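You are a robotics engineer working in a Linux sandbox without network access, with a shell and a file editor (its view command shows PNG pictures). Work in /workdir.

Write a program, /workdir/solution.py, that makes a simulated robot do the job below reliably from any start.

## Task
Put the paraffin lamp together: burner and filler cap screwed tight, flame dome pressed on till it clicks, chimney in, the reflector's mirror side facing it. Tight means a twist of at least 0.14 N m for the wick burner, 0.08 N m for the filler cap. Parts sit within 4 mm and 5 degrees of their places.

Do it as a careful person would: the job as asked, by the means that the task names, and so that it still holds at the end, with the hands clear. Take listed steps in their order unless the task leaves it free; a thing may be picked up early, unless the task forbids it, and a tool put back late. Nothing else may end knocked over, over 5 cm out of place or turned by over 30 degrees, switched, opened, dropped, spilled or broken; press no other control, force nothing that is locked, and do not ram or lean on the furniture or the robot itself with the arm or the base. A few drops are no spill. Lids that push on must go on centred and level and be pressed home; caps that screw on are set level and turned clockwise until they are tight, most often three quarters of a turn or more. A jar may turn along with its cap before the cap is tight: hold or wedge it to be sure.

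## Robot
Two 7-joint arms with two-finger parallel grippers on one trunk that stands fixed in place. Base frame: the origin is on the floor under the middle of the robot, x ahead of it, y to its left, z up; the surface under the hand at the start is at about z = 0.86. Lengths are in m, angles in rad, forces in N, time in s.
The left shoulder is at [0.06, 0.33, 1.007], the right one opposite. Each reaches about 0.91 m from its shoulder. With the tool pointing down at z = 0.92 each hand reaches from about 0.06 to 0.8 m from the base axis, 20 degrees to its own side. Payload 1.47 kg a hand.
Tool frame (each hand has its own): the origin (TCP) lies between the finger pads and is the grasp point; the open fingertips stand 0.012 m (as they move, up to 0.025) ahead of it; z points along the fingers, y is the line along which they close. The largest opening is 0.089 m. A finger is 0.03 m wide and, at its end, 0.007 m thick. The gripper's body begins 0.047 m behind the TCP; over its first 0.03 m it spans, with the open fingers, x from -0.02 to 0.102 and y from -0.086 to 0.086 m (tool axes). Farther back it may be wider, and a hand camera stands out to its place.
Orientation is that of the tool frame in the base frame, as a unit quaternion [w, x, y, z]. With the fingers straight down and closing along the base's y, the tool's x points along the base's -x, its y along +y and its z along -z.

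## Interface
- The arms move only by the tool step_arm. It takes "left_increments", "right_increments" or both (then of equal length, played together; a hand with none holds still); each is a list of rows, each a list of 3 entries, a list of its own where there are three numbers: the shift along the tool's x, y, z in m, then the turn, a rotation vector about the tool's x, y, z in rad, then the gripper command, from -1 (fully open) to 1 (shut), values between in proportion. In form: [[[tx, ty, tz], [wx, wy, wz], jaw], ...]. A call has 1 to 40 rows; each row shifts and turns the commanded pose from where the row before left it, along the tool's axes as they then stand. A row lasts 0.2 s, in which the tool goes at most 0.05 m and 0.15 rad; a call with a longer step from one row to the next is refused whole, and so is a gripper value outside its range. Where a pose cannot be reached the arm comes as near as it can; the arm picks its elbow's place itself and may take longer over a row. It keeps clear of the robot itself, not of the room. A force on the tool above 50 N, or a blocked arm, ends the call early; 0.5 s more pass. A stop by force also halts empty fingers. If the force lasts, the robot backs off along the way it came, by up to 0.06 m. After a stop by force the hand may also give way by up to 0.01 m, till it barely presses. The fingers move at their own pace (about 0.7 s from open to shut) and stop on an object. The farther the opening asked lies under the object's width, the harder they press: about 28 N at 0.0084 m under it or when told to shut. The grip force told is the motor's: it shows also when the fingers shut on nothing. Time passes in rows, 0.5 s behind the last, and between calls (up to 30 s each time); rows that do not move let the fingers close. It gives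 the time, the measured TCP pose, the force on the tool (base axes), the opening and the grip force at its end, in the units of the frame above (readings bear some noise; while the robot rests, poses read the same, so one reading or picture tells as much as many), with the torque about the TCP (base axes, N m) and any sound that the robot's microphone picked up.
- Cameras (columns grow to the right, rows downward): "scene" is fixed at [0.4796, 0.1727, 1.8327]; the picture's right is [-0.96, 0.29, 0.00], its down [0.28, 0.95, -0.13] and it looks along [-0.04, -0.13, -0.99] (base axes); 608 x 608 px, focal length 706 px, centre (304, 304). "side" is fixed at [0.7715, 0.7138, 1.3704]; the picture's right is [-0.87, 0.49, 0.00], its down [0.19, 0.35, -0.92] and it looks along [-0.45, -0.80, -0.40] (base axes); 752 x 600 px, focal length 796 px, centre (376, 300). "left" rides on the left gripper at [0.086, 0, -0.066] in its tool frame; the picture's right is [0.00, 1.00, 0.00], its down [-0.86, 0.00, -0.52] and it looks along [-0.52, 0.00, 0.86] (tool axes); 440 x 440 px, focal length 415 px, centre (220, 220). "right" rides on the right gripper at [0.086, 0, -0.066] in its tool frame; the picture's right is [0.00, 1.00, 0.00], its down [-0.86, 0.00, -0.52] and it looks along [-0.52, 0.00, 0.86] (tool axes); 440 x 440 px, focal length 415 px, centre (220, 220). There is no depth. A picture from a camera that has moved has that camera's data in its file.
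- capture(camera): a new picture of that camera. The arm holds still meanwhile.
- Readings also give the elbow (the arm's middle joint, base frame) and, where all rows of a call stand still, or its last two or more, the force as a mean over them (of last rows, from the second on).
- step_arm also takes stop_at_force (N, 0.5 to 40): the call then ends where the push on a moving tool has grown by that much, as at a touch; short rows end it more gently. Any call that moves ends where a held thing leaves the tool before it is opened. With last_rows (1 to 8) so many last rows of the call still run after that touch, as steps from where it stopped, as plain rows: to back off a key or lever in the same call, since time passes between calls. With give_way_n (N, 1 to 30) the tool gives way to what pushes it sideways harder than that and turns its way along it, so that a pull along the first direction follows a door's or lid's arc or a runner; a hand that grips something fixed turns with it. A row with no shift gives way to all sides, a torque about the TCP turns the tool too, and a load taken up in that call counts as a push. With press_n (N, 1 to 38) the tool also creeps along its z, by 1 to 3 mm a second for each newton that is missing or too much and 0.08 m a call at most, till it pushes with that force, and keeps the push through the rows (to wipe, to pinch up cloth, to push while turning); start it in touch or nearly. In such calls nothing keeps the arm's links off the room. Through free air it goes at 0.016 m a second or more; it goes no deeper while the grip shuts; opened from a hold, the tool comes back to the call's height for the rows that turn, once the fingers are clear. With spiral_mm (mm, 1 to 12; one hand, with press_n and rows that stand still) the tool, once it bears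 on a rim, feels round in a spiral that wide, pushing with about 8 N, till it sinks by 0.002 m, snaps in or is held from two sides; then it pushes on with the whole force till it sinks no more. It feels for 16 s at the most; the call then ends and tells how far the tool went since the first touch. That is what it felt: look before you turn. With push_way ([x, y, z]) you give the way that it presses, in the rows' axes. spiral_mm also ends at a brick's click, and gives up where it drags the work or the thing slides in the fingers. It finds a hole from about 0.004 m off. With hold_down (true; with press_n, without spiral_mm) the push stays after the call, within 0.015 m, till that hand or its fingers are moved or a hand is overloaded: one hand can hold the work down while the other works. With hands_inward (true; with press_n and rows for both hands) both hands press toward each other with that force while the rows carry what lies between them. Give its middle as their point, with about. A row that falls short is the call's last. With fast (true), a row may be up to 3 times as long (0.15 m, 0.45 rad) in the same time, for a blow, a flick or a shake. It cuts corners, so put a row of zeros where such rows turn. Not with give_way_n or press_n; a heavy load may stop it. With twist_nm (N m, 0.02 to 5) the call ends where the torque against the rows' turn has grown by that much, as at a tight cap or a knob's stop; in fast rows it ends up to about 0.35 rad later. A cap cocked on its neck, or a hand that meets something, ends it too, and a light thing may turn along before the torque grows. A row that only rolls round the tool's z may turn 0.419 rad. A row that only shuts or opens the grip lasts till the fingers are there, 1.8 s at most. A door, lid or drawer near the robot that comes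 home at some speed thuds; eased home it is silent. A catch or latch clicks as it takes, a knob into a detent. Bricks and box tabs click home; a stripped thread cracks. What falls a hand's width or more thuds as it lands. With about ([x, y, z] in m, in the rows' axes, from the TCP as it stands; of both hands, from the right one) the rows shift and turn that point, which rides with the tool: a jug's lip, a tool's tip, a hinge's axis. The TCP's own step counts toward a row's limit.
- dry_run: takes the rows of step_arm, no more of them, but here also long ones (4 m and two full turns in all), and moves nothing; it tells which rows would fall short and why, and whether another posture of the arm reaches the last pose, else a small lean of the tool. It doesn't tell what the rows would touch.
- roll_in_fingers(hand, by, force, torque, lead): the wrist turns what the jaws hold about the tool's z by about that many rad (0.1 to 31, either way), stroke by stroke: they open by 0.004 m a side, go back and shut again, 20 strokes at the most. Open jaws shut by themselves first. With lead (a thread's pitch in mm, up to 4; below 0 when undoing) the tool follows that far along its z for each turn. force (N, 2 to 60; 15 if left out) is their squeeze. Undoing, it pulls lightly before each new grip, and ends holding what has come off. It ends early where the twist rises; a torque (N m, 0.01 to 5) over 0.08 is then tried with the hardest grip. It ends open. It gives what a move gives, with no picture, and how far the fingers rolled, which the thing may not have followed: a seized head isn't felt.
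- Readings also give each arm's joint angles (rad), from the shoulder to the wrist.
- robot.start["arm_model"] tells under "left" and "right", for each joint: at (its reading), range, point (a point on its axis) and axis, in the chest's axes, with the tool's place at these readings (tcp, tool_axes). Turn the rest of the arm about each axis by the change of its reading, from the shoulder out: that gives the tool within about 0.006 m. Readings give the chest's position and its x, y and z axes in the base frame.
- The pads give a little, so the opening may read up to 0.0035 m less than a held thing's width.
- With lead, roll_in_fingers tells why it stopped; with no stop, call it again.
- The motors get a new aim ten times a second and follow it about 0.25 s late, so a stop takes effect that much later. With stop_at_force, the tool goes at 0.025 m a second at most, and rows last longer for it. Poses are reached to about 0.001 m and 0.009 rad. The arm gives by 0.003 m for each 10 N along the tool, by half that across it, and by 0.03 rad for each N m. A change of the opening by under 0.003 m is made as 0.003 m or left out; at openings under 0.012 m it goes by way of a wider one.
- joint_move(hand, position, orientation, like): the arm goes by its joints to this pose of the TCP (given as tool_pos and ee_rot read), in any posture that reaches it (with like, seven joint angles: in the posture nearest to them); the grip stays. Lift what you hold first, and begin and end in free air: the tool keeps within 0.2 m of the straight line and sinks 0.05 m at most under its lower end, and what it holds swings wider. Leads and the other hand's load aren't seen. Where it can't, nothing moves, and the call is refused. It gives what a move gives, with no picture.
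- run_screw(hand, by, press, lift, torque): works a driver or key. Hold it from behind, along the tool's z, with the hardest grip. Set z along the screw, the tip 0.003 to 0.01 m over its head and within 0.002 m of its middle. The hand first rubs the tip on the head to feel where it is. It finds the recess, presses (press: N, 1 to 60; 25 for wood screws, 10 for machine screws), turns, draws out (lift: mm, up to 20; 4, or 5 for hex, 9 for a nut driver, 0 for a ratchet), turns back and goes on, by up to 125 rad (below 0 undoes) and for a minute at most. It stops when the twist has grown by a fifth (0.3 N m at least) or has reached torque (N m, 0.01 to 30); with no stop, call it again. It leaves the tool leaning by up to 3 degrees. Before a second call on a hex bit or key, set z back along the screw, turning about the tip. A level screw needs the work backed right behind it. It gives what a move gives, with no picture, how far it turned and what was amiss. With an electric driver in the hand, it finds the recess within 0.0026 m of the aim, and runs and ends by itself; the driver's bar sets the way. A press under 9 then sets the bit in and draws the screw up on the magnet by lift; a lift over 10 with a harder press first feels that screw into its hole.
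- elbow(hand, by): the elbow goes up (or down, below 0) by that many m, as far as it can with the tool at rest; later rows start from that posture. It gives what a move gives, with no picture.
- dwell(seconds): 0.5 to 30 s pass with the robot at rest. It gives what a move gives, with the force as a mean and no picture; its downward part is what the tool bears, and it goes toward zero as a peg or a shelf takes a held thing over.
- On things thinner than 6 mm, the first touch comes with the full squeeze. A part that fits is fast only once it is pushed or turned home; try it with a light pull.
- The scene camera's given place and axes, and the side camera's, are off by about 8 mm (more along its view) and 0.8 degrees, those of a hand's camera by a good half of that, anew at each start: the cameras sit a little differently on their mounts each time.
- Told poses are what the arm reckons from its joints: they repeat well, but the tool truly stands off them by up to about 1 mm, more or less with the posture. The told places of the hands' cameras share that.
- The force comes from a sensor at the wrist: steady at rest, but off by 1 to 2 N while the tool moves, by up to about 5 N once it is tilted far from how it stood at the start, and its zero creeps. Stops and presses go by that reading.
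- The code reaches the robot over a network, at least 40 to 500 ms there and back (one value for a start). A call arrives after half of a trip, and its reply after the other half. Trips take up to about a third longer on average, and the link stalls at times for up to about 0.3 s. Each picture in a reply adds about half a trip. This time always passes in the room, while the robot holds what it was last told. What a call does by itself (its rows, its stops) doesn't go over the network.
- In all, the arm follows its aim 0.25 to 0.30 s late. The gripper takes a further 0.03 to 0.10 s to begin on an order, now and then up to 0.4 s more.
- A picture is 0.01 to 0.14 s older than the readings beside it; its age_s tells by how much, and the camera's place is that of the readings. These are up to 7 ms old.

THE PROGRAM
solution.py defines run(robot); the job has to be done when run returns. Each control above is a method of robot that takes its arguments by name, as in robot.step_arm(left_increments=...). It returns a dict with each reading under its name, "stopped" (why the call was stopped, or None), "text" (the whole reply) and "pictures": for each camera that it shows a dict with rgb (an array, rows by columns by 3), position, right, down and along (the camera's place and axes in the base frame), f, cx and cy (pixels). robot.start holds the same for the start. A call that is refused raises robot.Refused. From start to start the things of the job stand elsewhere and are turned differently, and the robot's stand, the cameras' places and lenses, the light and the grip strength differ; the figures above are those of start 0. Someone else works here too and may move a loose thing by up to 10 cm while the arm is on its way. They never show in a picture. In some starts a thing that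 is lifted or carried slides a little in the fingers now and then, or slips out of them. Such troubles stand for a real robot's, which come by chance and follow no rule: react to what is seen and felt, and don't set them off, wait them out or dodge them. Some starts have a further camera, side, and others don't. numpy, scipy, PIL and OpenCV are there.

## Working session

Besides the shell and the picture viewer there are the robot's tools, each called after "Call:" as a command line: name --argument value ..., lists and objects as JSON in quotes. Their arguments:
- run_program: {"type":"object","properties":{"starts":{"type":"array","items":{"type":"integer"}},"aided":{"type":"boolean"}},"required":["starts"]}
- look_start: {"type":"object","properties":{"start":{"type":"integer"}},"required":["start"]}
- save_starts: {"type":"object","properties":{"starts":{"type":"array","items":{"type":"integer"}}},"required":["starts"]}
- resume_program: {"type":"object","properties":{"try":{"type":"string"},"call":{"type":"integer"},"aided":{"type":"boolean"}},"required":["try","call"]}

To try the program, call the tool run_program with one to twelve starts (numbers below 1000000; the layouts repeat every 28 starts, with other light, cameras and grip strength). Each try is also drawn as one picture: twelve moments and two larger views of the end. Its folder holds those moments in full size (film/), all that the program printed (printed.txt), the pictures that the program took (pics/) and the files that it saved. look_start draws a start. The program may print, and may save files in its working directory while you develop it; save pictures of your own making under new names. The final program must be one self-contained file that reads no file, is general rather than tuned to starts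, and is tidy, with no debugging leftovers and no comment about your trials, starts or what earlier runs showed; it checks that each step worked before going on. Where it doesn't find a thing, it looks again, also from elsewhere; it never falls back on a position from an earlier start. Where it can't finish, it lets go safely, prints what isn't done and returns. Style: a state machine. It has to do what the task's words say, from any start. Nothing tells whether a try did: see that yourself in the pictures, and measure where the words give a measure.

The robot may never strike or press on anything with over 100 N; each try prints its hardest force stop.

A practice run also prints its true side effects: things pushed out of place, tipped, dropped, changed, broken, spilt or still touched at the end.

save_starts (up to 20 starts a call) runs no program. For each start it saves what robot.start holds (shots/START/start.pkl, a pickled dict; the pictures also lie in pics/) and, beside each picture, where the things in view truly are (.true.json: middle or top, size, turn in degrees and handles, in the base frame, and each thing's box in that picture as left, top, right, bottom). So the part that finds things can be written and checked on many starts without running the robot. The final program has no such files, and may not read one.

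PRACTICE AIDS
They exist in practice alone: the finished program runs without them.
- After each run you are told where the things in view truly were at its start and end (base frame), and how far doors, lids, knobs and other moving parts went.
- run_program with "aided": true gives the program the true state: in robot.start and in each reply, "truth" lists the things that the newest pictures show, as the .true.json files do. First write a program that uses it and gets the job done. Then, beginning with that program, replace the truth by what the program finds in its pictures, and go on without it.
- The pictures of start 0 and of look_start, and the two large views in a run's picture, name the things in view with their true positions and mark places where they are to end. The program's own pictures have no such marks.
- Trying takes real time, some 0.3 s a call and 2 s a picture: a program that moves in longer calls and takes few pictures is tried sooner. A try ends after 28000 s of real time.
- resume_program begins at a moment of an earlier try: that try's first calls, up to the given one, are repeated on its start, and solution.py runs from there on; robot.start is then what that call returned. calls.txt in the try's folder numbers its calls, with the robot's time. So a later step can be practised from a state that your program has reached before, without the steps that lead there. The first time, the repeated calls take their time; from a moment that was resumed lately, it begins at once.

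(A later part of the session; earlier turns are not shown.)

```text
 879.2   measure True [(430, 0.41), (434, 0.57)] misfit [ 1.6 -0.7  2. ] at [ 0.6526 -0.025   1.0043] tilt 1.9 | err [-0.4  1.   0.3] tt 2 | tank  err [-0.5  0.7 -0.7] tt 0
 879.2 SURVEY reflector #434 (1926 s real)
 879.2 FINISH reflector #434 (1926 s real)
 886.6 REPORT reflector #436 (1933 s real)
The lamp is together.

start 11: the program ran to its end; ended at 2204 s after 1058 calls; force stops 0; side effects: none; picture: runs/015_start11/film.png
truly, at the start (base frame, m): lamp chimney middle [0.495, 0.241, 0.954], turned -167.0 degrees; lamp reflector middle [0.595, 0.18, 0.95], turned -90.0 degrees; filler cap middle [0.628, 0.043, 0.881], turned 127.0 degrees; wick burner middle [0.638, -0.17, 0.898], turned -41.0 degrees; flame dome middle [0.358, -0.217, 0.875], turned 72.0 degrees; lamp tank middle [0.497, 0.025, 0.913], turned -90.0 degrees; lamp board middle [0.522, 0.025, 0.88], turned -90.0 degrees; orange half middle [0.637, 0.39, 0.891], turned -90.0 degrees
truly, at the end (base frame, m): lamp chimney middle [0.497, 0.026, 1.04], turned 136.0 degrees; lamp reflector middle [0.553, 0.025, 1.004], turned -91.0 degrees; filler cap middle [0.497, -0.033, 0.936], turned 51.0 degrees; wick burner middle [0.497, 0.023, 0.954], turned -2.0 degrees; flame dome middle [0.497, 0.025, 0.973], turned 174.0 degrees
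truly, parts that move: nut cracker lever turns from -75 (shut) to 4 (open) degrees: -75 at the start, -75 to -75 on the way, -75 at the end; grind screw turns from 0 (shut) to 60 (open) degrees: 0 at the start, 0 to 0 on the way, 0 at the end; filter tap turns from 0 (shut) to 90 (open) degrees: 0 at the start, 0 to 0 on the way, 0 at the end
rr [-0.   2.2 -0.7] tt 0
2048.8   hold right 0.0364 part in tool [-64.   -0.3 114.2] [ 0.491  0.007 -0.871]
2048.8 LOWER chimney #982 (3583 s real)
2057.7    #984 step_arm stop: TOUCH heard: None
2057.7 RELEASE chimney #984 (3598 s real)
2057.7   height -0.4 [ 1.  -0.5  0.7]
2061.2 FASTEN chimney #986 (3603 s real)
2061.2 CHECK chimney #986 (3603 s real)
2076.2   measure True [(992, 0.48), (996, 0.58)] misfit [ 0.7 -0.6  0. ] at [0.4988 0.0252 1.0396] tilt 0.0 | err [ 0.8 -0.8 -0.4] tt 0 | tank  err [ 0.6 -0.5 -0.7] tt 0
2076.2 SURVEY chimney #996 (3622 s real)
2084.3 CHOOSE reflector #1000 (3631 s real)
2084.3   plan ('left', 0.7, 'tool tilt 33', 'lean 31', 0.0065, None)
2084.3 PICK reflector #1000 (3631 s real)
2093.2   confirm #1005 [ 2.2 -9.2  0.3] at [0.5931 0.1801 0.9486] tilt 2.1 | err [-2.9  0.1 -1.4] tt 2
Setback: the reflector has been moved.
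2093.2 RECOVER reflector #1005 (3639 s real)
2093.2 SURVEY reflector #1005 (3639 s real)
2117.1   shows reflector True [(1013, 0.43), (1016, 0.56)] at [0.5947 0.181  0.9492] tilt 1.3 | err [-1.3  1.  -0.8] tt 2
2117.1 CHOOSE reflector #1016 (3671 s real)
2117.1   plan ('left', 0.7, 'tool tilt 32', 'lean 31', 0.0065, None)
2117.1 PICK reflector #1016 (3671 s real)
2129.8   confirm #1021 [0.9 7.7 0.1] at [0.5947 0.181  0.9492] tilt 1.3 | err [-1.3  1.  -0.8] tt 2
2136.5   hold left 0.0068 part in tool [ 37.4   7.5 138. ] [-0.52  -0.    -0.854]
2138.3 CARRY reflector #1025 (3694 s real)
2141.9 ALIGN reflector #1027 (3701 s real)
2156.0   measure True [(1029, 0.6), (1033, 0.59), (1036, 0.44)] misfit [ 4.2 49.4  4.3] at [0.5558 0.0224 1.0544] tilt 4.2 | err [-0.2 -1.6  3.4] tt 1 | tank  err [-0.1 -0.1 -0.7] tt 0
2156.0   hold left 0.0068 part in tool [ 37.7   7.2 132.6] [-0.58   0.003 -0.815]
2156.0 LOWER reflector #1036 (3729 s real)
2165.4    #1038 step_arm stop: TOUCH heard: None
2168.4    #1040 step_arm stop: TOUCH heard: None
2171.3    #1042 step_arm stop: TOUCH heard: None
2176.0    #1044 step_arm stop: TOUCH heard: None
2176.0 RELEASE reflector #1044 (3762 s real)
2176.0   height 3.6 [ 1.1 -0.4  0.3]
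2179.5 FASTEN reflector #1046 (3770 s real)
2179.5 CHECK reflector #1046 (3770 s real)
2194.7   measure True [(1051, 0.46), (1055, 0.53)] misfit [ 2.8 -0.6  0.4] at [0.553  0.0239 1.0046] tilt 0.0 | err [ 0.  -1.1  0.6] tt 1 | tank  err [ 1.8 -0.1 -0.7] tt 0
2194.7 SURVEY reflector #1055 (3790 s real)
2194.7 FINISH reflector #1055 (3790 s real)
2203.7 REPORT reflector #1058 (3798 s real)
The lamp is together.

start 12: the program ran to its end; ended at 911 s after 448 calls; force stops 0; side effects: none; picture: runs/015_start12/film.png
truly, at the start (base frame, m): lamp chimney middle [0.398, 0.435, 0.887], turned 179.0 degrees; lamp reflector middle [0.595, 0.23, 0.95], turned -90.0 degrees; filler cap middle [0.442, 0.225, 0.881], turned -47.0 degrees; wick burner middle [0.388, -0.154, 0.892], turned -127.0 degrees; flame dome middle [0.499, -0.162, 0.88], turned 138.0 degrees; lamp tank middle [0.497, 0.075, 0.913], turned -90.0 degrees; lamp board middle [0.522, 0.075, 0.88], turned -90.0 degrees
truly, at the end (base frame, m): lamp chimney middle [0.498, 0.072, 1.04], turned -177.0 degrees; lamp reflector middle [0.553, 0.073, 1.004], turned -91.0 degrees; filler cap middle [0.497, 0.015, 0.936], turned 58.0 degrees; wick burner middle [0.499, 0.07, 0.954], turned 13.0 degrees; flame dome middle [0.498, 0.073, 0.973], turned -31.0 degrees
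truly, parts that move: nut cracker lever turns from -75 (shut) to 4 (open) degrees: -75 at the start, -75 to -75 on the way, -75 at the end; filter tap turns from 0 (shut) to 90 (open) degrees: 0 at the start, 0 to 0 on the way, 0 at the end; soda maker head turns from 0 (shut) to 80 (open) degrees: 80 at the start, 80 to 80 on the way, 80 at the end; pressing cup slides from 0 (shut) to 82 (open) mm: -0 at the start, -0 to -0 on the way, -0 at the end
 stop: TOUCH heard: None
 732.6    #358 step_arm stop: TOUCH heard: None
 734.9    #360 step_arm stop: TOUCH heard: None
 738.4    #362 step_arm stop: TOUCH heard: None
 738.4 RELEASE chimney #362 (1734 s real)
 738.4   height -0.2 [0.  0.3 0.7]
 742.3 FASTEN chimney #364 (1741 s real)
 742.3 CHECK chimney #364 (1741 s real)
 756.9   measure True [(369, 0.62), (373, 0.51)] misfit [ 0.2 -0.8  0. ] at [0.498  0.0723 1.0394] tilt 0.0 | err [-0.   0.3 -0.6] tt 0 | tank  err [-0.3 -0.5 -0.7] tt 0
 756.9 SURVEY chimney #373 (1773 s real)
 764.8 CHOOSE reflector #377 (1791 s real)
 764.8   plan ('left', 0.7, 'tool tilt 30', 'lean 31', 0.0065, None)
 764.8 PICK reflector #377 (1792 s real)
 770.9   confirm #381 [ 1.  -4.7  0.1] at [0.594  0.2302 0.9491] tilt 1.7 | err [-2.   1.2 -0.9] tt 2
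 777.1   hold left 0.0073 part in tool [ 37.4   7.5 138. ] [-0.52  -0.    -0.854]
 778.6 CARRY reflector #385 (1818 s real)
 781.7 ALIGN reflector #387 (1826 s real)
 800.2   measure True [(389, 0.64), (393, 0.62), (398, 0.52)] misfit [23.9 49.9 13.8] at [0.5554 0.0768 1.0529] tilt 13.7 | err [0.4 4.8 0.9] tt 1 | tank  err [ 0.1 -1.2 -0.7] tt 0
 800.2   hold left 0.0073 part in tool [ 54.    7.1 122.5] [-0.707  0.006 -0.707]
 800.2 CARRY reflector #398 (1872 s real)
 817.0 ALIGN reflector #403 (1907 s real)
 835.0   measure True [(405, 0.69), (410, 0.57), (414, 0.56)] misfit [22.1 47.9 14.3] at [0.5559 0.0666 1.0507] tilt 14.2 | err [ 0.9 -0.4  0.7] tt 15 | tank  err [ 1.6 -1.3 -0.7] tt 0
 835.0   hold left 0.0073 part in tool [ 34.3   6.6 138.3] [-0.509  0.017 -0.861]
 835.0 CARRY reflector #414 (1953 s real)
 850.0 ALIGN reflector #419 (1982 s real)
 868.3   measure True [(421, 0.72), (425, 0.61), (430, 0.58)] misfit [ 2.7 44.4  1.6] at [0.5557 0.0694 1.0496] tilt 0.1 | err [-0.3 -1.6  0.6] tt 1 | tank  err [ 0.1 -0.8 -0.7] tt 0
 868.3   hold left 0.0073 part in tool [ 33.7   5.6 138.4] [-0.509  0.017 -0.861]
 868.3 LOWER reflector #430 (2029 s real)
 879.4    #432 step_arm stop: TOUCH heard: None
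 879.4 RELEASE reflector #432 (2048 s real)
 879.4   height -0.4 [-0.4 -0.1  1. ]
 882.6 FASTEN reflector #434 (2056 s real)
 882.6 CHECK reflector #434 (2056 s real)
 903.1   measure True [(441, 0.61), (446, 0.52)] misfit [ 2.  -0.3  2.1] at [0.5526 0.0725 1.0047] tilt 2.1 | err [-0.4 -0.5  0.7] tt 2 | tank  err [-0.3 -0.4 -0.7] tt 0
 903.1 SURVEY reflector #446 (2090 s real)
 903.1 FINISH reflector #446 (2090 s real)
 910.9 REPORT reflector #448 (2103 s real)
The lamp is together.

start 14: the program ran to its end; ended at 776 s after 422 calls; force stops 0; side effects: none; picture: runs/015_start14/film.png
truly, at the start (base frame, m): lamp chimney middle [0.355, 0.272, 0.887], turned 92.0 degrees; lamp reflector middle [0.695, 0.23, 0.95], turned -90.0 degrees; filler cap middle [0.485, 0.097, 0.869], turned -73.0 degrees; wick burner middle [0.538, -0.116, 0.898], turned -153.0 degrees; flame dome middle [0.712, 0.044, 0.887], turned 12.0 degrees; lamp tank middle [0.597, 0.075, 0.913], turned -90.0 degrees; lamp board middle [0.622, 0.075, 0.88], turned -90.0 degrees
truly, at the end (base frame, m): lamp chimney middle [0.598, 0.073, 1.04], turned -121.0 degrees; lamp reflector middle [0.653, 0.073, 1.004], turned -90.0 degrees; filler cap middle [0.597, 0.015, 0.936], turned -1.0 degrees; wick burner middle [0.595, 0.075, 0.954], turned -117.0 degrees; flame dome middle [0.598, 0.073, 0.973], turned 11.0 degrees
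truly, parts that move: nut cracker lever turns from -75 (shut) to 4 (open) degrees: -75 at the start, -75 to -75 on the way, -75 at the end; pressing cup slides from 0 (shut) to 82 (open) mm: -0 at the start, -0 to -0 on the way, -0 at the end; left table drawer slides from 0 (shut) to 312 (open) mm: 0 at the start, 0 to 0 on the way, 0 at the end; filter tap turns from 0 (shut) to 90 (open) degrees: 0 at the start, 0 to 0 on the way, 0 at the end
0.8  0.1 -1.8] tt 0 | tank  err [-1.1 -0.1 -0.7] tt 0
 632.8 SURVEY flame dome #335 (1406 s real)
 640.3 CHOOSE chimney #339 (1421 s real)
 640.3   plan ('right', 0.9, 'tool tilt 21', 'lean 75', 0.0588, None)
 640.3 PICK chimney #339 (1428 s real)
 652.1   confirm #345 [ 2.5  0.4 -0.3] at [0.3546 0.2715 0.8878] tilt 96.1 | err [-0.4 -0.5  0.8] tt 96
 658.1   hold right 0.0589 part in tool [-46.6  -0.   21.1] [ 0.966  0.    -0.259]
 659.5 CARRY chimney #349 (1461 s real)
 666.4 ALIGN chimney #352 (1481 s real)
 679.3   measure True [(354, 0.37), (357, 0.27), (361, 0.54)] misfit [ 0.6 44.   0.1] at [0.5977 0.073  1.0842] tilt 0.1 | err [-1.3  1.   0.2] tt 0 | tank  err [-0.7  0.2 -0.7] tt 0
 679.3   hold right 0.0589 part in tool [-47.2  -0.3  21.8] [ 0.966 -0.    -0.259]
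 679.3 LOWER chimney #361 (1526 s real)
 687.6    #363 step_arm stop: TOUCH heard: None
 687.6 RELEASE chimney #363 (1548 s real)
 687.6   height -0.1 [-0.9 -0.2 -0.7]
 690.4 FASTEN chimney #365 (1554 s real)
 690.4 CHECK chimney #365 (1554 s real)
 705.1   measure True [(372, 0.43), (376, 0.56)] misfit [ 0.4 -0.4  0. ] at [0.5976 0.0726 1.0398] tilt 0.0 | err [-0.4 -0.4 -0.2] tt 0 | tank  err [-0.7 -0.1 -0.7] tt 0
 705.1 SURVEY chimney #376 (1586 s real)
 714.1 CHOOSE reflector #380 (1605 s real)
 714.1   plan ('left', 1.0, 'tool tilt 33', 'lean 31', 0.0065, None)
 714.1 PICK reflector #380 (1605 s real)
 721.1   confirm #385 [-0.1  1.9  0. ] at [0.6941 0.2291 0.9504] tilt 1.8 | err [-1.9 -0.9  0.4] tt 2
 726.4   hold left 0.0069 part in tool [ 37.4   7.5 138. ] [-0.52  -0.    -0.854]
 727.8 CARRY reflector #389 (1631 s real)
 730.0 ALIGN reflector #391 (1638 s real)
 743.6   measure True [(393, 0.67), (398, 0.58), (401, 0.4)] misfit [ 1.3 45.3  0.1] at [0.6536 0.0702 1.0505] tilt 0.1 | err [-1.4 -2.8  0.5] tt 2 | tank  err [-0.8 -1.6 -0.7] tt 0
 743.6   hold left 0.0069 part in tool [ 35.    6.9 138.9] [-0.52  -0.    -0.854]
 743.6 LOWER reflector #401 (1682 s real)
 753.3    #403 step_arm stop: TOUCH heard: None
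 753.3 RELEASE reflector #403 (1706 s real)
 753.3   height -0.2 [ 0.5  0.2 -0.5]
 756.1 FASTEN reflector #405 (1717 s real)
 756.1 CHECK reflector #405 (1717 s real)
 768.8   measure True [(410, 0.4), (414, 0.51)] misfit [1.8 0.2 3.6] at [0.6521 0.0725 1.0049] tilt 3.6 | err [-0.9 -0.5  0.9] tt 2 | tank  err [ 0.3 -0.  -0.7] tt 0
 768.8 SURVEY reflector #414 (1744 s real)
 768.8 FINISH reflector #414 (1744 s real)
 775.7 REPORT reflector #416 (1753 s real)
The lamp is together.
```

```bash
cd /workdir && wc -l src/* && cat src/10_geometry.py src/15_gripper.py src/20_shapes.py src/30_bench.py
```

```text
  227 src/10_geometry.py
  117 src/15_gripper.py
  155 src/20_shapes.py
   94 src/30_bench.py
  159 src/40_vision.py
   42 src/42_colours.py
   75 src/45_search.py
  284 src/50_rig.py
  260 src/55_eyes.py
   88 src/60_planner.py
  292 src/70_job.py
 1793 total
"""Put the paraffin lamp together: burner, filler cap, flame dome, chimney, reflector.

The cameras are calibrated on the tank. Each part is found by its colour and its edges,
gripped so that it can reach its seat (by way of a spot on the table if it has to be turned
over), measured in the fingers, lowered by touch, fastened and checked. Job is the state machine.
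"""
import itertools
from collections import Counter, namedtuple

import cv2
import numpy as np
from numpy.linalg import inv, norm
from scipy import ndimage
from scipy.sparse.csgraph import dijkstra
from scipy.spatial.transform import Rotation

MM = 0.001
TABLE = 0.86
UP, STILL = np.array([0.0, 0.0, 1.0]), np.zeros(3)
HANDS = ("left", "right")
OTHER = {"left": "right", "right": "left"}


class Trouble(Exception):
    """A step did not work out."""


# --------------------------------------------------------------------------
# Poses: 4 x 4 matrices, alone or stacked
# --------------------------------------------------------------------------

def shift(*offset):
    pose = np.eye(4)
    pose[:3, 3] = np.ravel(offset)
    return pose


def turn(*vector):
    pose = np.eye(4)
    pose[:3, :3] = Rotation.from_rotvec(np.ravel(vector)).as_matrix()
    return pose


def yaw(angle):
    return turn(0, 0, angle)


def pitch(angle):
    return turn(0, angle, 0)


def circle(count):
    return np.arange(count) * 2 * np.pi / count


def carry(pose, points):
    return points @ pose[..., :3, :3].swapaxes(-1, -2) + pose[..., None, :3, 3]


def rotation_vector(pose):
    return Rotation.from_matrix(pose[..., :3, :3]).as_rotvec()


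def unit(vectors):
    return vectors / (norm(vectors, axis=-1, keepdims=True) + 1e-12)


def angle_between(a, b):
    return np.arccos(np.clip(unit(a) @ unit(b), -1, 1))


def swing(a, b):
    """The smallest turn that takes direction a to direction b."""
    return turn(unit(np.cross(a, b) + [1e-9, 0, 0]) * angle_between(a, b))


def between(a, b, share):
    """The pose at this share of the straight way from a to b."""
    pose = a @ turn(share * rotation_vector(inv(a) @ b))
    pose[:3, 3] += share * (b[:3, 3] - a[:3, 3])
    return pose


def grid(radius, step, axes=np.eye(3)[:2]):
    """Offsets within a radius, in the plane of two axes."""
    line = np.arange(-(radius // step), radius // step + 1) * step
    plane = np.stack(np.meshgrid(line, line), -1).reshape(-1, 2)
    return plane[norm(plane, axis=1) <= radius + step / 2] @ axes


def spread(a, b, spacing):
    """Evenly spaced points between two points."""
    count = max(1, round(norm(b - a) / spacing))
    return a + np.outer((np.arange(count) + 0.5) / count, b - a)


# --------------------------------------------------------------------------
# Bodies: they tell distances, surface points and the edges that a camera sees
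# --------------------------------------------------------------------------

class Lathe:
    """A turned body, given by its section as (radius, height) corners in mm."""
    CELL, BORDER = 0.25 * MM, 50 * MM

    def __init__(self, section, rims=(), flanks=(), at=np.eye(4)):
        self.section = np.array(section) * MM
        self.rims, self.flanks, self.at, self.back = rims, flanks, at, inv(at)
        self.corner = np.array([0, self.section[:, 1].min() - self.BORDER])
        width, height = ((self.section.max(0) + self.BORDER - self.corner) / self.CELL).astype(int)
        inside = np.zeros((height, width), np.uint8)
        cv2.fillPoly(inside, [np.round((self.section - self.corner) / self.CELL).astype(np.int32)], 1)
        self.field = self.CELL * (cv2.distanceTransform(1 - inside, cv2.DIST_L2, 0)
                                  - cv2.distanceTransform(inside, cv2.DIST_L2, 0) + inside)

    def distance(self, points):
        local = carry(self.back, points)
        column = np.hypot(local[..., 0], local[..., 1]) / self.CELL
        row = (local[..., 2] - self.corner[1]) / self.CELL
        i = np.clip(row + 0.5, 0, self.field.shape[0] - 1).astype(int)
        j = np.minimum(column + 0.5, self.field.shape[1] - 1).astype(int)
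        return self.field[i, j] + self.CELL * np.maximum(np.hypot(row - i, column - j) - 1, 0)

    def ring(self, radius, height, spacing):
        angles = circle(max(8, int(2 * np.pi * radius / spacing)))
        cos, sin = np.cos(angles), np.sin(angles)
        return np.c_[radius * cos, radius * sin, height + 0 * cos], np.c_[-sin, cos, 0 * cos]

    def surface(self, spacing):
        sides = zip(self.section, self.section[1:])
        corners = [self.section] + [spread(a, b, spacing) for a, b in sides if norm(b - a) > spacing]
        return carry(self.at, np.vstack([self.ring(*c, spacing)[0] for c in np.vstack(corners)]))

    def edges(self, eye, spacing):
        eye = carry(self.back, eye)[0]
        found = [self.ring(*self.section[i], spacing) for i in self.rims]
        for i in self.flanks:
            (r0, z0), (r1, z1) = self.section[i:i + 2]
            cosine = (r0 + (r1 - r0) * (eye[2] - z0) / (z1 - z0)) / (np.hypot(*eye[:2]) + 1e-9)
            for side in (-1, 1) if abs(cosine) < 1 else ():
                angle = np.arctan2(eye[1], eye[0]) + side * np.arccos(cosine)
                way = np.array([np.cos(angle), np.sin(angle), 0])
                found.append(line_edge(r0 * way + z0 * UP, r1 * way + z1 * UP, spacing))
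        return join_edges(found, self.at)


class Block:
    """A box, given by its ranges along x, y and z in mm."""

    def __init__(self, x, y, z, at=np.eye(4), lines=None):
        self.ranges = np.sort([x, y, z]) * MM
        self.middle, self.half = self.ranges.mean(1), np.ptp(self.ranges, axis=1) / 2
        self.at, self.back = at, inv(at)
        corners = np.array(list(itertools.product(*self.ranges)))
        self.lines = [(a, b) for a, b in itertools.combinations(corners, 2)
                      if (a != b).sum() == 1 and (lines is None or lines(a / MM, b / MM))]

    def distance(self, points):
        beyond = np.abs(carry(self.back, points) - self.middle) - self.half
        x, y, z = np.moveaxis(beyond, -1, 0)
        outside = np.sqrt(np.maximum(x, 0) ** 2 + np.maximum(y, 0) ** 2 + np.maximum(z, 0) ** 2)
        return outside + np.minimum(np.maximum(np.maximum(x, y), z), 0)

    def surface(self, spacing):
        axes = [np.linspace(low, high, int((high - low) / spacing) + 2) for low, high in self.ranges]
        points = np.array(list(itertools.product(*axes)))
        return carry(self.at, points[(np.abs(points - self.middle) > self.half - 1e-9).any(1)])

    def edges(self, eye, spacing):
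        return join_edges([line_edge(a, b, spacing) for a, b in self.lines], self.at)


def line_edge(a, b, spacing):
    points = spread(a, b, spacing)
    return points, np.tile(unit(b - a), (len(points), 1))


def join_edges(found, pose):
    points, tangents = (np.vstack([np.zeros((0, 3))] + [edge[i] for edge in found]) for i in (0, 1))
    return carry(pose, points), tangents @ pose[:3, :3].T


class Thing:
    """Bodies that move together. Its guards count for collisions but are not looked for."""

    def __init__(self, name, bodies, guards=(), glass=False, pose=None):
        self.name, self.bodies, self.guards, self.glass, self.pose = name, list(bodies), list(guards), glass, pose
        self.held = False
        self.points = np.vstack([body.surface(12 * MM) for body in self.bodies + self.guards])
        self.middle = (self.points.min(0) + self.points.max(0)) / 2
        self.radius = norm(self.points - self.middle, axis=1).max()

    def centre(self, pose=None):
        return carry(self.pose if pose is None else pose, self.middle)[..., 0, :]

    def cloud(self, pose=None):
        return carry(self.pose if pose is None else pose, self.points)

    def distance(self, points, pose=None, within=0.12, guards=True):
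        """Distances to the thing; far points get that to its bounding sphere."""
        local = carry(inv(self.pose if pose is None else pose), points)
        result = norm(local - self.middle, axis=-1) - self.radius
        near = result < within
        if near.any():
            result[near] = np.min([b.distance(local[near]) for b in self.bodies + self.guards * guards], axis=0)
        return result

    def hides(self, points, eye, pose=None, margin=-0.3 * MM):
        """Which of the points it hides from the eye."""
        if self.glass or not len(points):
            return np.zeros(len(points), bool)
        ways, lengths = unit(eye - points), norm(eye - points, axis=1)
        along = ((self.centre(pose) - points) * ways).sum(1)
        miss = norm(points + along[:, None] * ways - self.centre(pose), axis=1)
        chord = np.sqrt(np.maximum(self.radius ** 2 - miss ** 2, 0))
        first, last = np.maximum(along - chord, 0.8 * MM), np.minimum(along + chord, lengths - 0.03)
        hidden = last > first
        steps = first[hidden, None] + (last - first)[hidden, None] * np.linspace(0, 1, 40) ** 2
        rays = points[hidden, None] + steps[..., None] * ways[hidden, None]
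        hidden[hidden] = (self.distance(rays, pose, guards=False) < margin).any(1)
        return hidden

    def edges(self, pose, eye, spacing):
        """Points and tangents of the edges that the eye sees, in the thing's own frame."""
        eye = carry(inv(pose), eye)[0]
        points, tangents = join_edges([body.edges(eye, spacing) for body in self.bodies], np.eye(4))
        seen = ~self.hides(points, eye, np.eye(4))
        return points[seen], tangents[seen]
# --------------------------------------------------------------------------
# The robot's build
# --------------------------------------------------------------------------

OPENING = 0.0888


def fingertip(width):
    """How far the fingertips stand ahead of the TCP at this opening."""
    return np.sqrt(0.055 ** 2 - (width / 2 - 0.0089) ** 2) - 0.030


class Gripper(Thing):
    """The hand at one opening, in the tool frame; pads is the extra room that each point needs."""
    made = {}

    def __init__(self, width):
        fingers, links = [], []
        for side in (np.eye(4), yaw(np.pi)):
            tip = side @ shift(0, width / 2, fingertip(width))
            fingers += [Block((-15.5, 15.5), (0, 7), (-40, 0), tip), Block((-11, 11), (6, 12), (-46, -9), tip)]
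            links += [Block((-8, 8), (-7, 7), (-52, 0), tip @ shift(0, 0.008, -0.040) @ turn(0.85, 0, 0))]
        palm = [Block((-24, 24), (-48, 48), (-90, -47)), Block((-33, 33), (-42, 42), (-155, -90)),
                Block((-56, -30), (-16, 16), (-120, -80)), Block((76, 112), (-14, 14), (-99, -64)),
                Block((0, 64), (-6, 6), (-6, 6), shift(0.035, 0, -0.127) @ pitch(-0.61))]
        super().__init__("gripper", fingers + links + palm)
        groups = [(fingers, 0.012, 0.0), (links, 0.018, 0.003), (palm, 0.028, 0.005)]
        clouds = [(body.surface(spacing), pad) for bodies, spacing, pad in groups for body in bodies]
        self.points = np.vstack([points for points, _ in clouds])
        self.pads = np.concatenate([np.full(len(points), pad) for points, pad in clouds])

    @classmethod
    def at(cls, width):
        key = round(np.clip(width, 0, OPENING) / MM)
        if key not in cls.made:
            cls.made[key] = cls(key * MM)
        return cls.made[key]


class Arm:
    """The kinematics of one arm, for many postures at once; signs undo the mirroring of the left arm."""
    LOW = np.array([-2.8, -1.3, -2.8, 0.45, -2.8, -1.3, -2.75])
    HIGH = np.array([2.8, 1.8, 2.8, 2.5, 2.8, 2.35, 2.75])
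    LEVERS = np.array([0.6, 0.6, 0.4, 0.5, 0.3, 0.3, 0.12])
    SEEDS = np.array([[0, 0.3, 0, 1.5, 0, 1.2, 0], [0.7, 0.5, -0.9, 1.5, 1.2, 1.0, 0],
                      [-0.7, 0.5, 0.9, 1.5, -1.2, 1.0, 0], [0, 0.2, 0, 1.0, 0, -0.7, 0]])
    RADII = np.array([0.075, 0.075, 0.085, 0.09, 0.07, 0.06, 0.055, 0.055, 0.07, 0.055, 0.046, 0.044, 0.044])

    def __init__(self, model, chest):
        self.signs = np.where(np.arange(7) % 2, 1, np.sign(model["axis"][0][2]))
        self.zero = self.signs * model["at"]
        self.points, self.axes = np.array(model["point"]) + chest, unit(self.signs[:, None] * model["axis"])
        self.tool = shift(np.array(model["tcp"]) + chest)
        self.tool[:3, :3] = Rotation.from_matrix(np.transpose(model["tool_axes"])).as_matrix()
        self.shoulder = self.points[0]
        self.cross = np.array([[[0, -z, y], [z, 0, -x], [-y, x, 0]] for x, y, z in self.axes])

    def forward(self, joints):
        """Tool poses, and the points and axes of the joints."""
        angles = (np.atleast_2d(joints) - self.zero)[..., None, None]
        turns = np.eye(3) + np.sin(angles) * self.cross + (1 - np.cos(angles)) * (self.cross @ self.cross)
        pose = np.tile(np.eye(4), (len(angles), 1, 1))
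        points, axes = np.empty((2, len(angles), 7, 3))
        for i in range(7):
            points[:, i] = pose[:, :3, :3] @ self.points[i] + pose[:, :3, 3]
            axes[:, i] = pose[:, :3, :3] @ self.axes[i]
            pose[:, :3, :3] = pose[:, :3, :3] @ turns[:, i]
            pose[:, :3, 3] = points[:, i] - pose[:, :3, :3] @ self.points[i]
        return pose @ self.tool, points, axes

    def jacobian(self, joints):
        tools, points, axes = self.forward(joints)
        return tools, np.concatenate([np.cross(axes, tools[:, None, :3, 3] - points), 0.3 * axes], 2).swapaxes(1, 2)

    def seeds(self, goals):
        wrists = goals[:, :3, 3] - 0.2 * goals[:, :3, 2] - self.shoulder
        seeds = np.tile(self.SEEDS, (len(goals), 1, 1))
        seeds[..., 0] += np.arctan2(wrists[:, 1:2], wrists[:, :1])
        return seeds

    def solve(self, goals, seeds, steps=24):
        """Postures near the seeds that put the tool at the goals, and which of them do."""
        joints = np.array(seeds, float)
        for _ in range(steps):
            tools, jacobian = self.jacobian(joints)
            dots = tools[:, :3, :2].swapaxes(1, 2) @ goals[:, :3, :2]
            roll = np.arctan2(dots[:, 1, 0] - dots[:, 0, 1], dots[:, 0, 0] + dots[:, 1, 1])
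            twist = np.cross(tools[:, :3, 2], goals[:, :3, 2]) + roll[:, None] * tools[:, :3, 2]
            error = np.c_[goals[:, :3, 3] - tools[:, :3, 3], 0.3 * twist]
            damped = jacobian @ jacobian.swapaxes(1, 2) + 1e-4 * np.eye(6)
            joints[:, 6] += roll
            error[:, 3:] -= 0.3 * roll[:, None] * tools[:, :3, 2]
            step = (jacobian.swapaxes(1, 2) @ np.linalg.solve(damped, error[..., None]))[..., 0]
            joints += step / np.maximum(1, np.abs(step).max(1, keepdims=True) / 0.4)
            joints[:, :6] = np.clip(joints[:, :6], self.LOW[:6], self.HIGH[:6])
        joints[:, 6] = (joints[:, 6] + np.pi) % (2 * np.pi) - np.pi
        reached = np.abs(self.forward(joints)[0] - goals).max((1, 2)) < 1e-3
        return joints, reached & (np.abs(joints[:, 6]) < self.HIGH[6])

    def strain(self, joints):
        """How awkward postures are: near a joint's stop, twisted, or close to losing a direction."""
        near_stops = np.exp((self.LOW - joints) / 0.25) + np.exp((joints - self.HIGH) / 0.25)
        agility = np.linalg.svd(self.jacobian(joints)[1], compute_uv=False)[:, -1]
        return 0.6 * near_stops.sum(1) + 0.06 * (joints[:, [2, 4]] ** 2).sum(1) + (0.03 / agility) ** 2

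    def balls(self, joints):
        """Centres of the balls that cover the arm from its shoulder to the gripper."""
        tools, points, axes = self.forward(joints)
        shoulder, upper, elbow, wrist, flange = (points[:, i] for i in (1, 2, 3, 4, 6))
        forearm = [wrist - along * axes[:, 4] for along in (0.27, 0.2, 0.135, 0.07, 0.0)]
        hand = [tools[:, :3, 3] - back * tools[:, :3, 2] for back in (0.255, 0.215, 0.175)]
        bend = (wrist + hand[0]) / 2
        return np.stack([(2 * shoulder + upper) / 3, (shoulder + 2 * upper) / 3, upper, elbow, *forearm, bend, *hand], 1)

    def length(self, change):
        """About how far a change of the joints sweeps the hand."""
        return norm(change * self.LEVERS, axis=-1)
# --------------------------------------------------------------------------
# The lamp: shapes in mm, each part's frame at its foot with z up its axis
# --------------------------------------------------------------------------

BOARD_TOP = TABLE + 12 * MM
TANK_TOP = 54.7 * MM
STAND = shift(0.081, 0.155, 0)
FILLER = shift(0, -0.058, 0)
SOCKET = shift(0.062, 0, 0)
PITCH = 2 * MM
PICK_GAP, DROP_GAP = 14 * MM, 7 * MM

Grasp = namedtuple("Grasp", "pose width cost")
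Thread = namedtuple("Thread", "tip needed aim")


class Part(Thing):
    """A loose part of the lamp.

    size: its width as a patch of colour; tilts: the ways it can rest, as (degrees, directions to try);
    steady: the tilts in which it may be set down; seat: its final pose on its host;
    travel: how much higher it stands until it is fastened.
    """

    def __init__(self, name, bodies, *, colour, size, tilts, steady, grasps, host, seat, travel=0.0, thread=None,
                 clicks=False, spins=circle(24), **more):
        super().__init__(name, bodies, **more)
        self.colour, self.size, self.host, self.seat, self.travel = colour, size, host, seat, travel
        self.thread, self.clicks, self.spins, self.is_round = thread, clicks, spins, len(spins) > 1
        self.grasps = [grasp for grasp in grasps if self.admits(grasp)]
        self.rests = [self.resting(yaw(way) @ pitch(np.radians(tilt))) for tilt, ways in tilts for way in circle(ways)]
        self.steady = [self.resting(yaw(way) @ pitch(np.radians(tilt))) for tilt in steady for way in circle(8 if tilt else 1)]
        self.mounted = self.fastened = self.done = False

    def place(self):
        """Where it belongs as the lamp stands now."""
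        return shift(0, 0, 0 if self.fastened else self.travel) @ self.host.pose @ self.seat

    def resting(self, attitude):
        """The pose in this attitude with the middle over the origin and the lowest point level with it."""
        lowest = min(carry(attitude, body.surface(4 * MM))[:, 2].min() for body in self.bodies)
        return shift(*-self.centre(attitude)[:2], -lowest) @ attitude

    def admits(self, grasp):
        """Whether the hand can come to this grasp without brushing the part."""
        stages = [(grasp.width, 0.0, -1 * MM)] + [(grasp.width + DROP_GAP, back, 1 * MM) for back in (0, 0.02, 0.04)]
        for width, back, margin in stages:
            gripper = Gripper.at(width)
            points = carry(grasp.pose @ shift(0, 0, -back), gripper.points)
            if (self.distance(points, np.eye(4), guards=False) - gripper.pads).min() < margin:
                return False
        return True

    def respun(self, pose):
        """The same pose of a round part, spun about its axis so that its y is level."""
        if not self.is_round or abs(pose[2, 2]) > 0.998:
            return pose
        return pose @ yaw(np.arctan2(pose[2, 1], pose[2, 0]))

    def misfit(self, pose, goal):
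        """How far a pose is from a goal: sideways, in height, and in angle."""
        offset = pose[:3, 3] - goal[:3, 3]
        angle = angle_between(pose[:3, 2], goal[:3, 2]) if self.is_round else norm(rotation_vector(inv(goal) @ pose))
        return norm(offset[:2]), offset[2], angle


def band_grasps(low, high, radius, floor, top, belly, cost=0.0):
    """Grasps across a round band (all in mm), with the tool leaning any way against the axis.

    The fingertips stay above floor, or, coming from the foot, below top; in some of the grasps
    they also stay short of belly, where the table is when the part lies on its side.
    """
    line = np.outer(np.linspace(low, high, 9), UP) * MM
    tips = grid(0.035, MM, np.eye(3)[::2]) + line[4]
    grasps = {}
    for lean in np.radians(np.arange(-150, 151, 15)):
        axes = pitch(np.pi - lean)
        across, _, along = np.moveaxis((line - tips[:, None]) @ axes[:3, :3], -1, 0)
        inset = np.minimum(0.015 - np.abs(across), np.minimum(-along, 0.036 + along))
        hold = np.clip(inset / 0.008, 0, 1).mean(1) - 3 * np.hypot(across[:, 4], along[:, 4] + 0.012)
        corners = (tips[:, None] + np.outer([-0.0155, 0.0155], axes[:3, 0])) / MM
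        for spare, reach in itertools.product((0, 4), (np.inf, belly - 2.5)):
            if abs(lean) < 1.6:
                allowed = corners[..., 2].min(1) >= floor + spare
            else:
                allowed = corners[..., 2].max(1) <= top - 2.5 - spare
            allowed &= (np.sign(lean) * corners[..., 0]).max(1) <= reach
            best = np.where(allowed, hold, -1).argmax()
            if allowed[best] and inset[best].max() > 3 * MM:
                pose = shift(tips[best]) @ axes @ shift(0, 0, -fingertip(2 * radius * MM))
                grasps[lean, best] = Grasp(pose, 2 * radius * MM, cost + 1.5 * (1 - hold[best]))
    return list(grasps.values())


def rim_grasps(centre, radius, thickness):
    """Grasps on the faces of an upright disc, from its top and its sides."""
    grasps = []
    for place, skew, flip in itertools.product(np.radians(np.arange(-90, 91, 30)), (-0.5, 0, 0.5), (0, np.pi)):
        pinch = centre @ turn(place, 0, 0) @ shift(0, 0, radius - 0.016)
        tool = pinch @ turn(np.pi + skew, 0, 0) @ yaw(np.pi / 2 + flip) @ shift(0, 0, 0.008 - fingertip(thickness))
        grasps.append(Grasp(tool, thickness, 0.2 * abs(place) + 0.3 * abs(skew)))
    return grasps


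def make_board():
    plate = Block((-120, 120), (-220, 220), (-12, 0), lines=lambda a, b: min(a[2], b[2]) > -1)
    return Thing("board", [plate, Block((-14.3, 14.3), (-22.4, 22.4), (0, 28), STAND)])


def make_tank():
    return Thing("tank", [
        Lathe([(0, 0), (79.7, 0), (79.7, 46.3), (71.6, 54.7), (0, 54.7)], (1, 2, 3), (1,)),
        Lathe([(0, 54), (16.5, 54), (16.5, 66.7), (14.4, 68.5), (0, 68.5)], (3,), (1,)),
        Lathe([(0, 54), (9.3, 54), (9.3, 66.7), (6.9, 68.5), (0, 68.5)], (3,), (1,), FILLER),
        Block((-5.3, 5.3), (-13.3, 13.3), (54.7, 80.7), SOCKET)])


def make_parts(tank):
    """The parts in the order in which they go on."""
    on_tank, on_burner = shift(0, 0, TANK_TOP), shift(0, 0, 31 * MM)
    burner = Part(
        "wick burner",
        [Lathe([(0, 14), (18.4, 14), (18.4, 0), (21.1, 0), (21.1, 21), (28.8, 27.3), (28.8, 43), (26.5, 43),
                (26.5, 31), (13.5, 31), (13.5, 38), (5.9, 38), (5.9, 49), (3.8, 49), (3.8, 53), (0, 53)],
               (2, 3, 5, 6, 7, 9, 10, 14), (3, 4, 5, 11))],
        guards=[Lathe([(20, 9), (34.5, 9), (34.5, 23.3), (20, 23.3)])], colour="brass", size=0.05,
        tilts=[(0, 1), (22, 8), (75, 16), (158, 8)], steady=[0], grasps=band_grasps(27.3, 43, 28.8, 25.5, 50, 28.8),
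        host=tank, seat=on_tank, travel=6.7 * MM, thread=Thread(30 * MM, 0.14, 0.28))
    cap = Part(
        "filler cap", [Lathe([(0, 14), (10.8, 14), (10.8, 0), (13.3, 0), (13.3, 17.7), (0, 18)], (2, 3, 4), (3,))],
        colour="brass", size=0.025, tilts=[(0, 1), (31, 8), (90, 12), (149, 8), (180, 1)], steady=[0, 90],
        grasps=band_grasps(0, 18, 13.3, 2.5, 18, 13.3),
        host=tank, seat=FILLER @ on_tank, travel=5.6 * MM, thread=Thread(7 * MM, 0.08, 0.16))
    dome = Part(
        "flame dome",
        [Lathe([(14.8, 0), (16.5, 0), (16.5, 21), (14.4, 26.8), (7, 30), (7, 28), (13, 25), (14.8, 20)],
               (0, 1, 3, 4), (1, 2))],
        colour="pale", size=0.03, tilts=[(0, 1), (26, 8), (90, 16), (154, 8), (180, 1)], steady=[0, 90],
        grasps=band_grasps(0, 20, 16.5, 12, 30, 16.5) + band_grasps(0, 20, 16.5, 2.5, 30, 16.5),
        host=burner, seat=on_burner, travel=2 * MM, clicks=True)
    chimney = Part(
        "chimney",
        [Lathe([(22, 0), (24.9, 0), (24.9, 18.5), (29.2, 40), (29.5, 55), (18.9, 100.5), (18.4, 165),
                (15.4, 165), (15.9, 100), (26.5, 55), (26.2, 40), (22, 18.5)], (1, 6, 7), (1, 2, 3, 4, 5))],
        glass=True, colour="pale", size=0.05, tilts=[(0, 1), (96, 36)], steady=[0, 96],
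        grasps=(band_grasps(104, 132, 18.8, 101, 175, 21) + band_grasps(132, 162, 18.5, 101, 175, 18.5, 0.3)
                + band_grasps(40, 56, 29.4, 22, 175, 29.4, 0.2)),
        host=burner, seat=on_burner)
    reflector = Part(
        "reflector",
        [Block((-1.5, 1.5), (-9.3, 9.3), (0, 110)),
         Lathe([(0, 7), (52, 7), (52, 11.3), (49.1, 11.3), (0, 11.3)], (1, 2, 3), at=shift(0, 0, 0.105) @ pitch(-np.pi / 2))],
        colour="red", size=0.09, tilts=[(84, 24), (-90, 24)], steady=[], spins=[0.0],
        grasps=rim_grasps(shift(-0.0075, 0, 0.105), 0.052, 6.5 * MM), host=tank, seat=SOCKET @ on_tank)
    return [burner, cap, dome, chimney, reflector]
# --------------------------------------------------------------------------
# What stands on the table
# --------------------------------------------------------------------------

class Clutter:
    """Things that are not the lamp's: columns on the table, which pictures of bare ground carve down."""
    CELL = 0.01
    CORNER = np.array([0.15, -0.8, TABLE + 0.005])

    def __init__(self):
        self.cells = self.CORNER + self.CELL * np.moveaxis(np.mgrid[:100, :160, :25], 0, -1)
        self.empty = np.zeros(self.cells.shape[:3], bool)
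        self.edge = self.field = None

    def carve(self, view, bare):
        pixels = view.project(self.cells.reshape(len(self.cells), -1, 3))
        self.empty |= (view.shows(pixels) & (sample(bare.astype(np.float32), pixels) > 0.9)).reshape(self.empty.shape)

    def rebuild(self, known, trust=1.0):
        """Works out the distances anew; with less trust the columns count as lower."""
        ground = self.cells[:, :, 0]
        if self.edge is None:
            rows = self.empty[:, 55:105, 0]
            self.edge = self.CORNER[0] + self.CELL * np.median(rows.argmax(0))
        heights = np.cumprod(~self.empty, axis=2).sum(2) * (ground[..., 0] > self.edge + 0.02)
        for thing in known:
            heights[thing.distance(ground + 0.007 * UP) < 0.02] = 0
        heights = ndimage.grey_opening(heights, 2)
        solid = np.arange(45) < trust * heights[..., None]
        self.field = self.CELL * (ndimage.distance_transform_edt(~solid) - 1.2) - 0.01 * solid

    def distance(self, points):
        if self.field is None:
            return np.maximum(points[..., 2] - TABLE - 0.19, 0.3 - points[..., 0])
        exact = (points - self.CORNER) / self.CELL
        index = np.clip(exact + 0.5, 0, np.array(self.field.shape) - 1).astype(int)
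        return self.field[index[..., 0], index[..., 1], index[..., 2]] + np.maximum(-exact[..., 0], 0) * self.CELL


class Bench:
    def __init__(self):
        self.board, self.tank = make_board(), make_tank()
        self.parts, self.clutter = make_parts(self.tank), Clutter()

    def things(self, skip=()):
        """The things whose places are known."""
        return [t for t in (self.board, self.tank, *self.parts) if t.pose is not None and t not in skip]

    def move_tank(self, pose):
        self.tank.pose = pose
        for part in self.parts:
            if part.mounted:
                part.pose = part.place()

    def stands(self, part):
        """The pose of the reflector in its stand on the board; the other parts have none."""
        return [] if part.is_round else [self.board.pose @ STAND]

    def distance(self, points, skip=(), within=0.05):
        result = np.minimum(points[..., 2] - TABLE, self.clutter.distance(points))
        for thing in nearby([t for t in self.things(skip) if not t.held], points, within):
            result = np.minimum(result, thing.distance(points, within=within))
        return result

    def support(self, places, overhang=0.0):
        """The height of the top that carries something at these places."""
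        flat = places * [1, 1, 0]
        on_board = self.board.distance(flat + (BOARD_TOP - 0.006) * UP) < overhang - 0.005
        on_tank = norm((flat - self.tank.pose[:3, 3])[..., :2], axis=-1) < 0.075
        return np.where(on_tank, BOARD_TOP + TANK_TOP, np.where(on_board, BOARD_TOP, TABLE))

    def free_spots(self, part):
        """Level places with room for the part to be set down, the roomiest first and well apart."""
        places = grid(0.4, 0.02) + [0.42, 0, 0]
        places = places[(places[:, 0] > self.clutter.edge + 0.05 + part.radius) & (places[:, 0] < 0.62)]
        around = places[:, None] + grid(part.radius + 0.02, 0.01)
        heights = self.support(around, 0.005)
        places[:, 2] = heights[:, 0]
        places = places[(np.ptp(heights, axis=1) == 0) & (heights[:, 0] <= BOARD_TOP)]
        room = np.min([self.clutter.distance(places + 0.03 * UP)]
                      + [thing.distance(places + 0.03 * UP) for thing in self.things([part, self.board])], axis=0)
        merit = np.minimum(room, 0.13) - 0.1 * norm((places - self.tank.pose[:3, 3] + [0.1, 0, 0])[:, :2], axis=1)
        spots = []
        for i in np.argsort(-merit):
            if room[i] > part.radius + 0.02 and all(norm(places[i] - spot) > 0.11 for spot in spots):
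                spots.append(places[i])
        return spots[:5]


def nearby(things, points, within):
    """The things that may lie within a distance of any of the points."""
    flat = points.reshape(-1, 3)
    low, high = flat.min(0), flat.max(0)
    return [t for t in things if norm(t.centre() - np.clip(t.centre(), low, high)) < t.radius + within]
```

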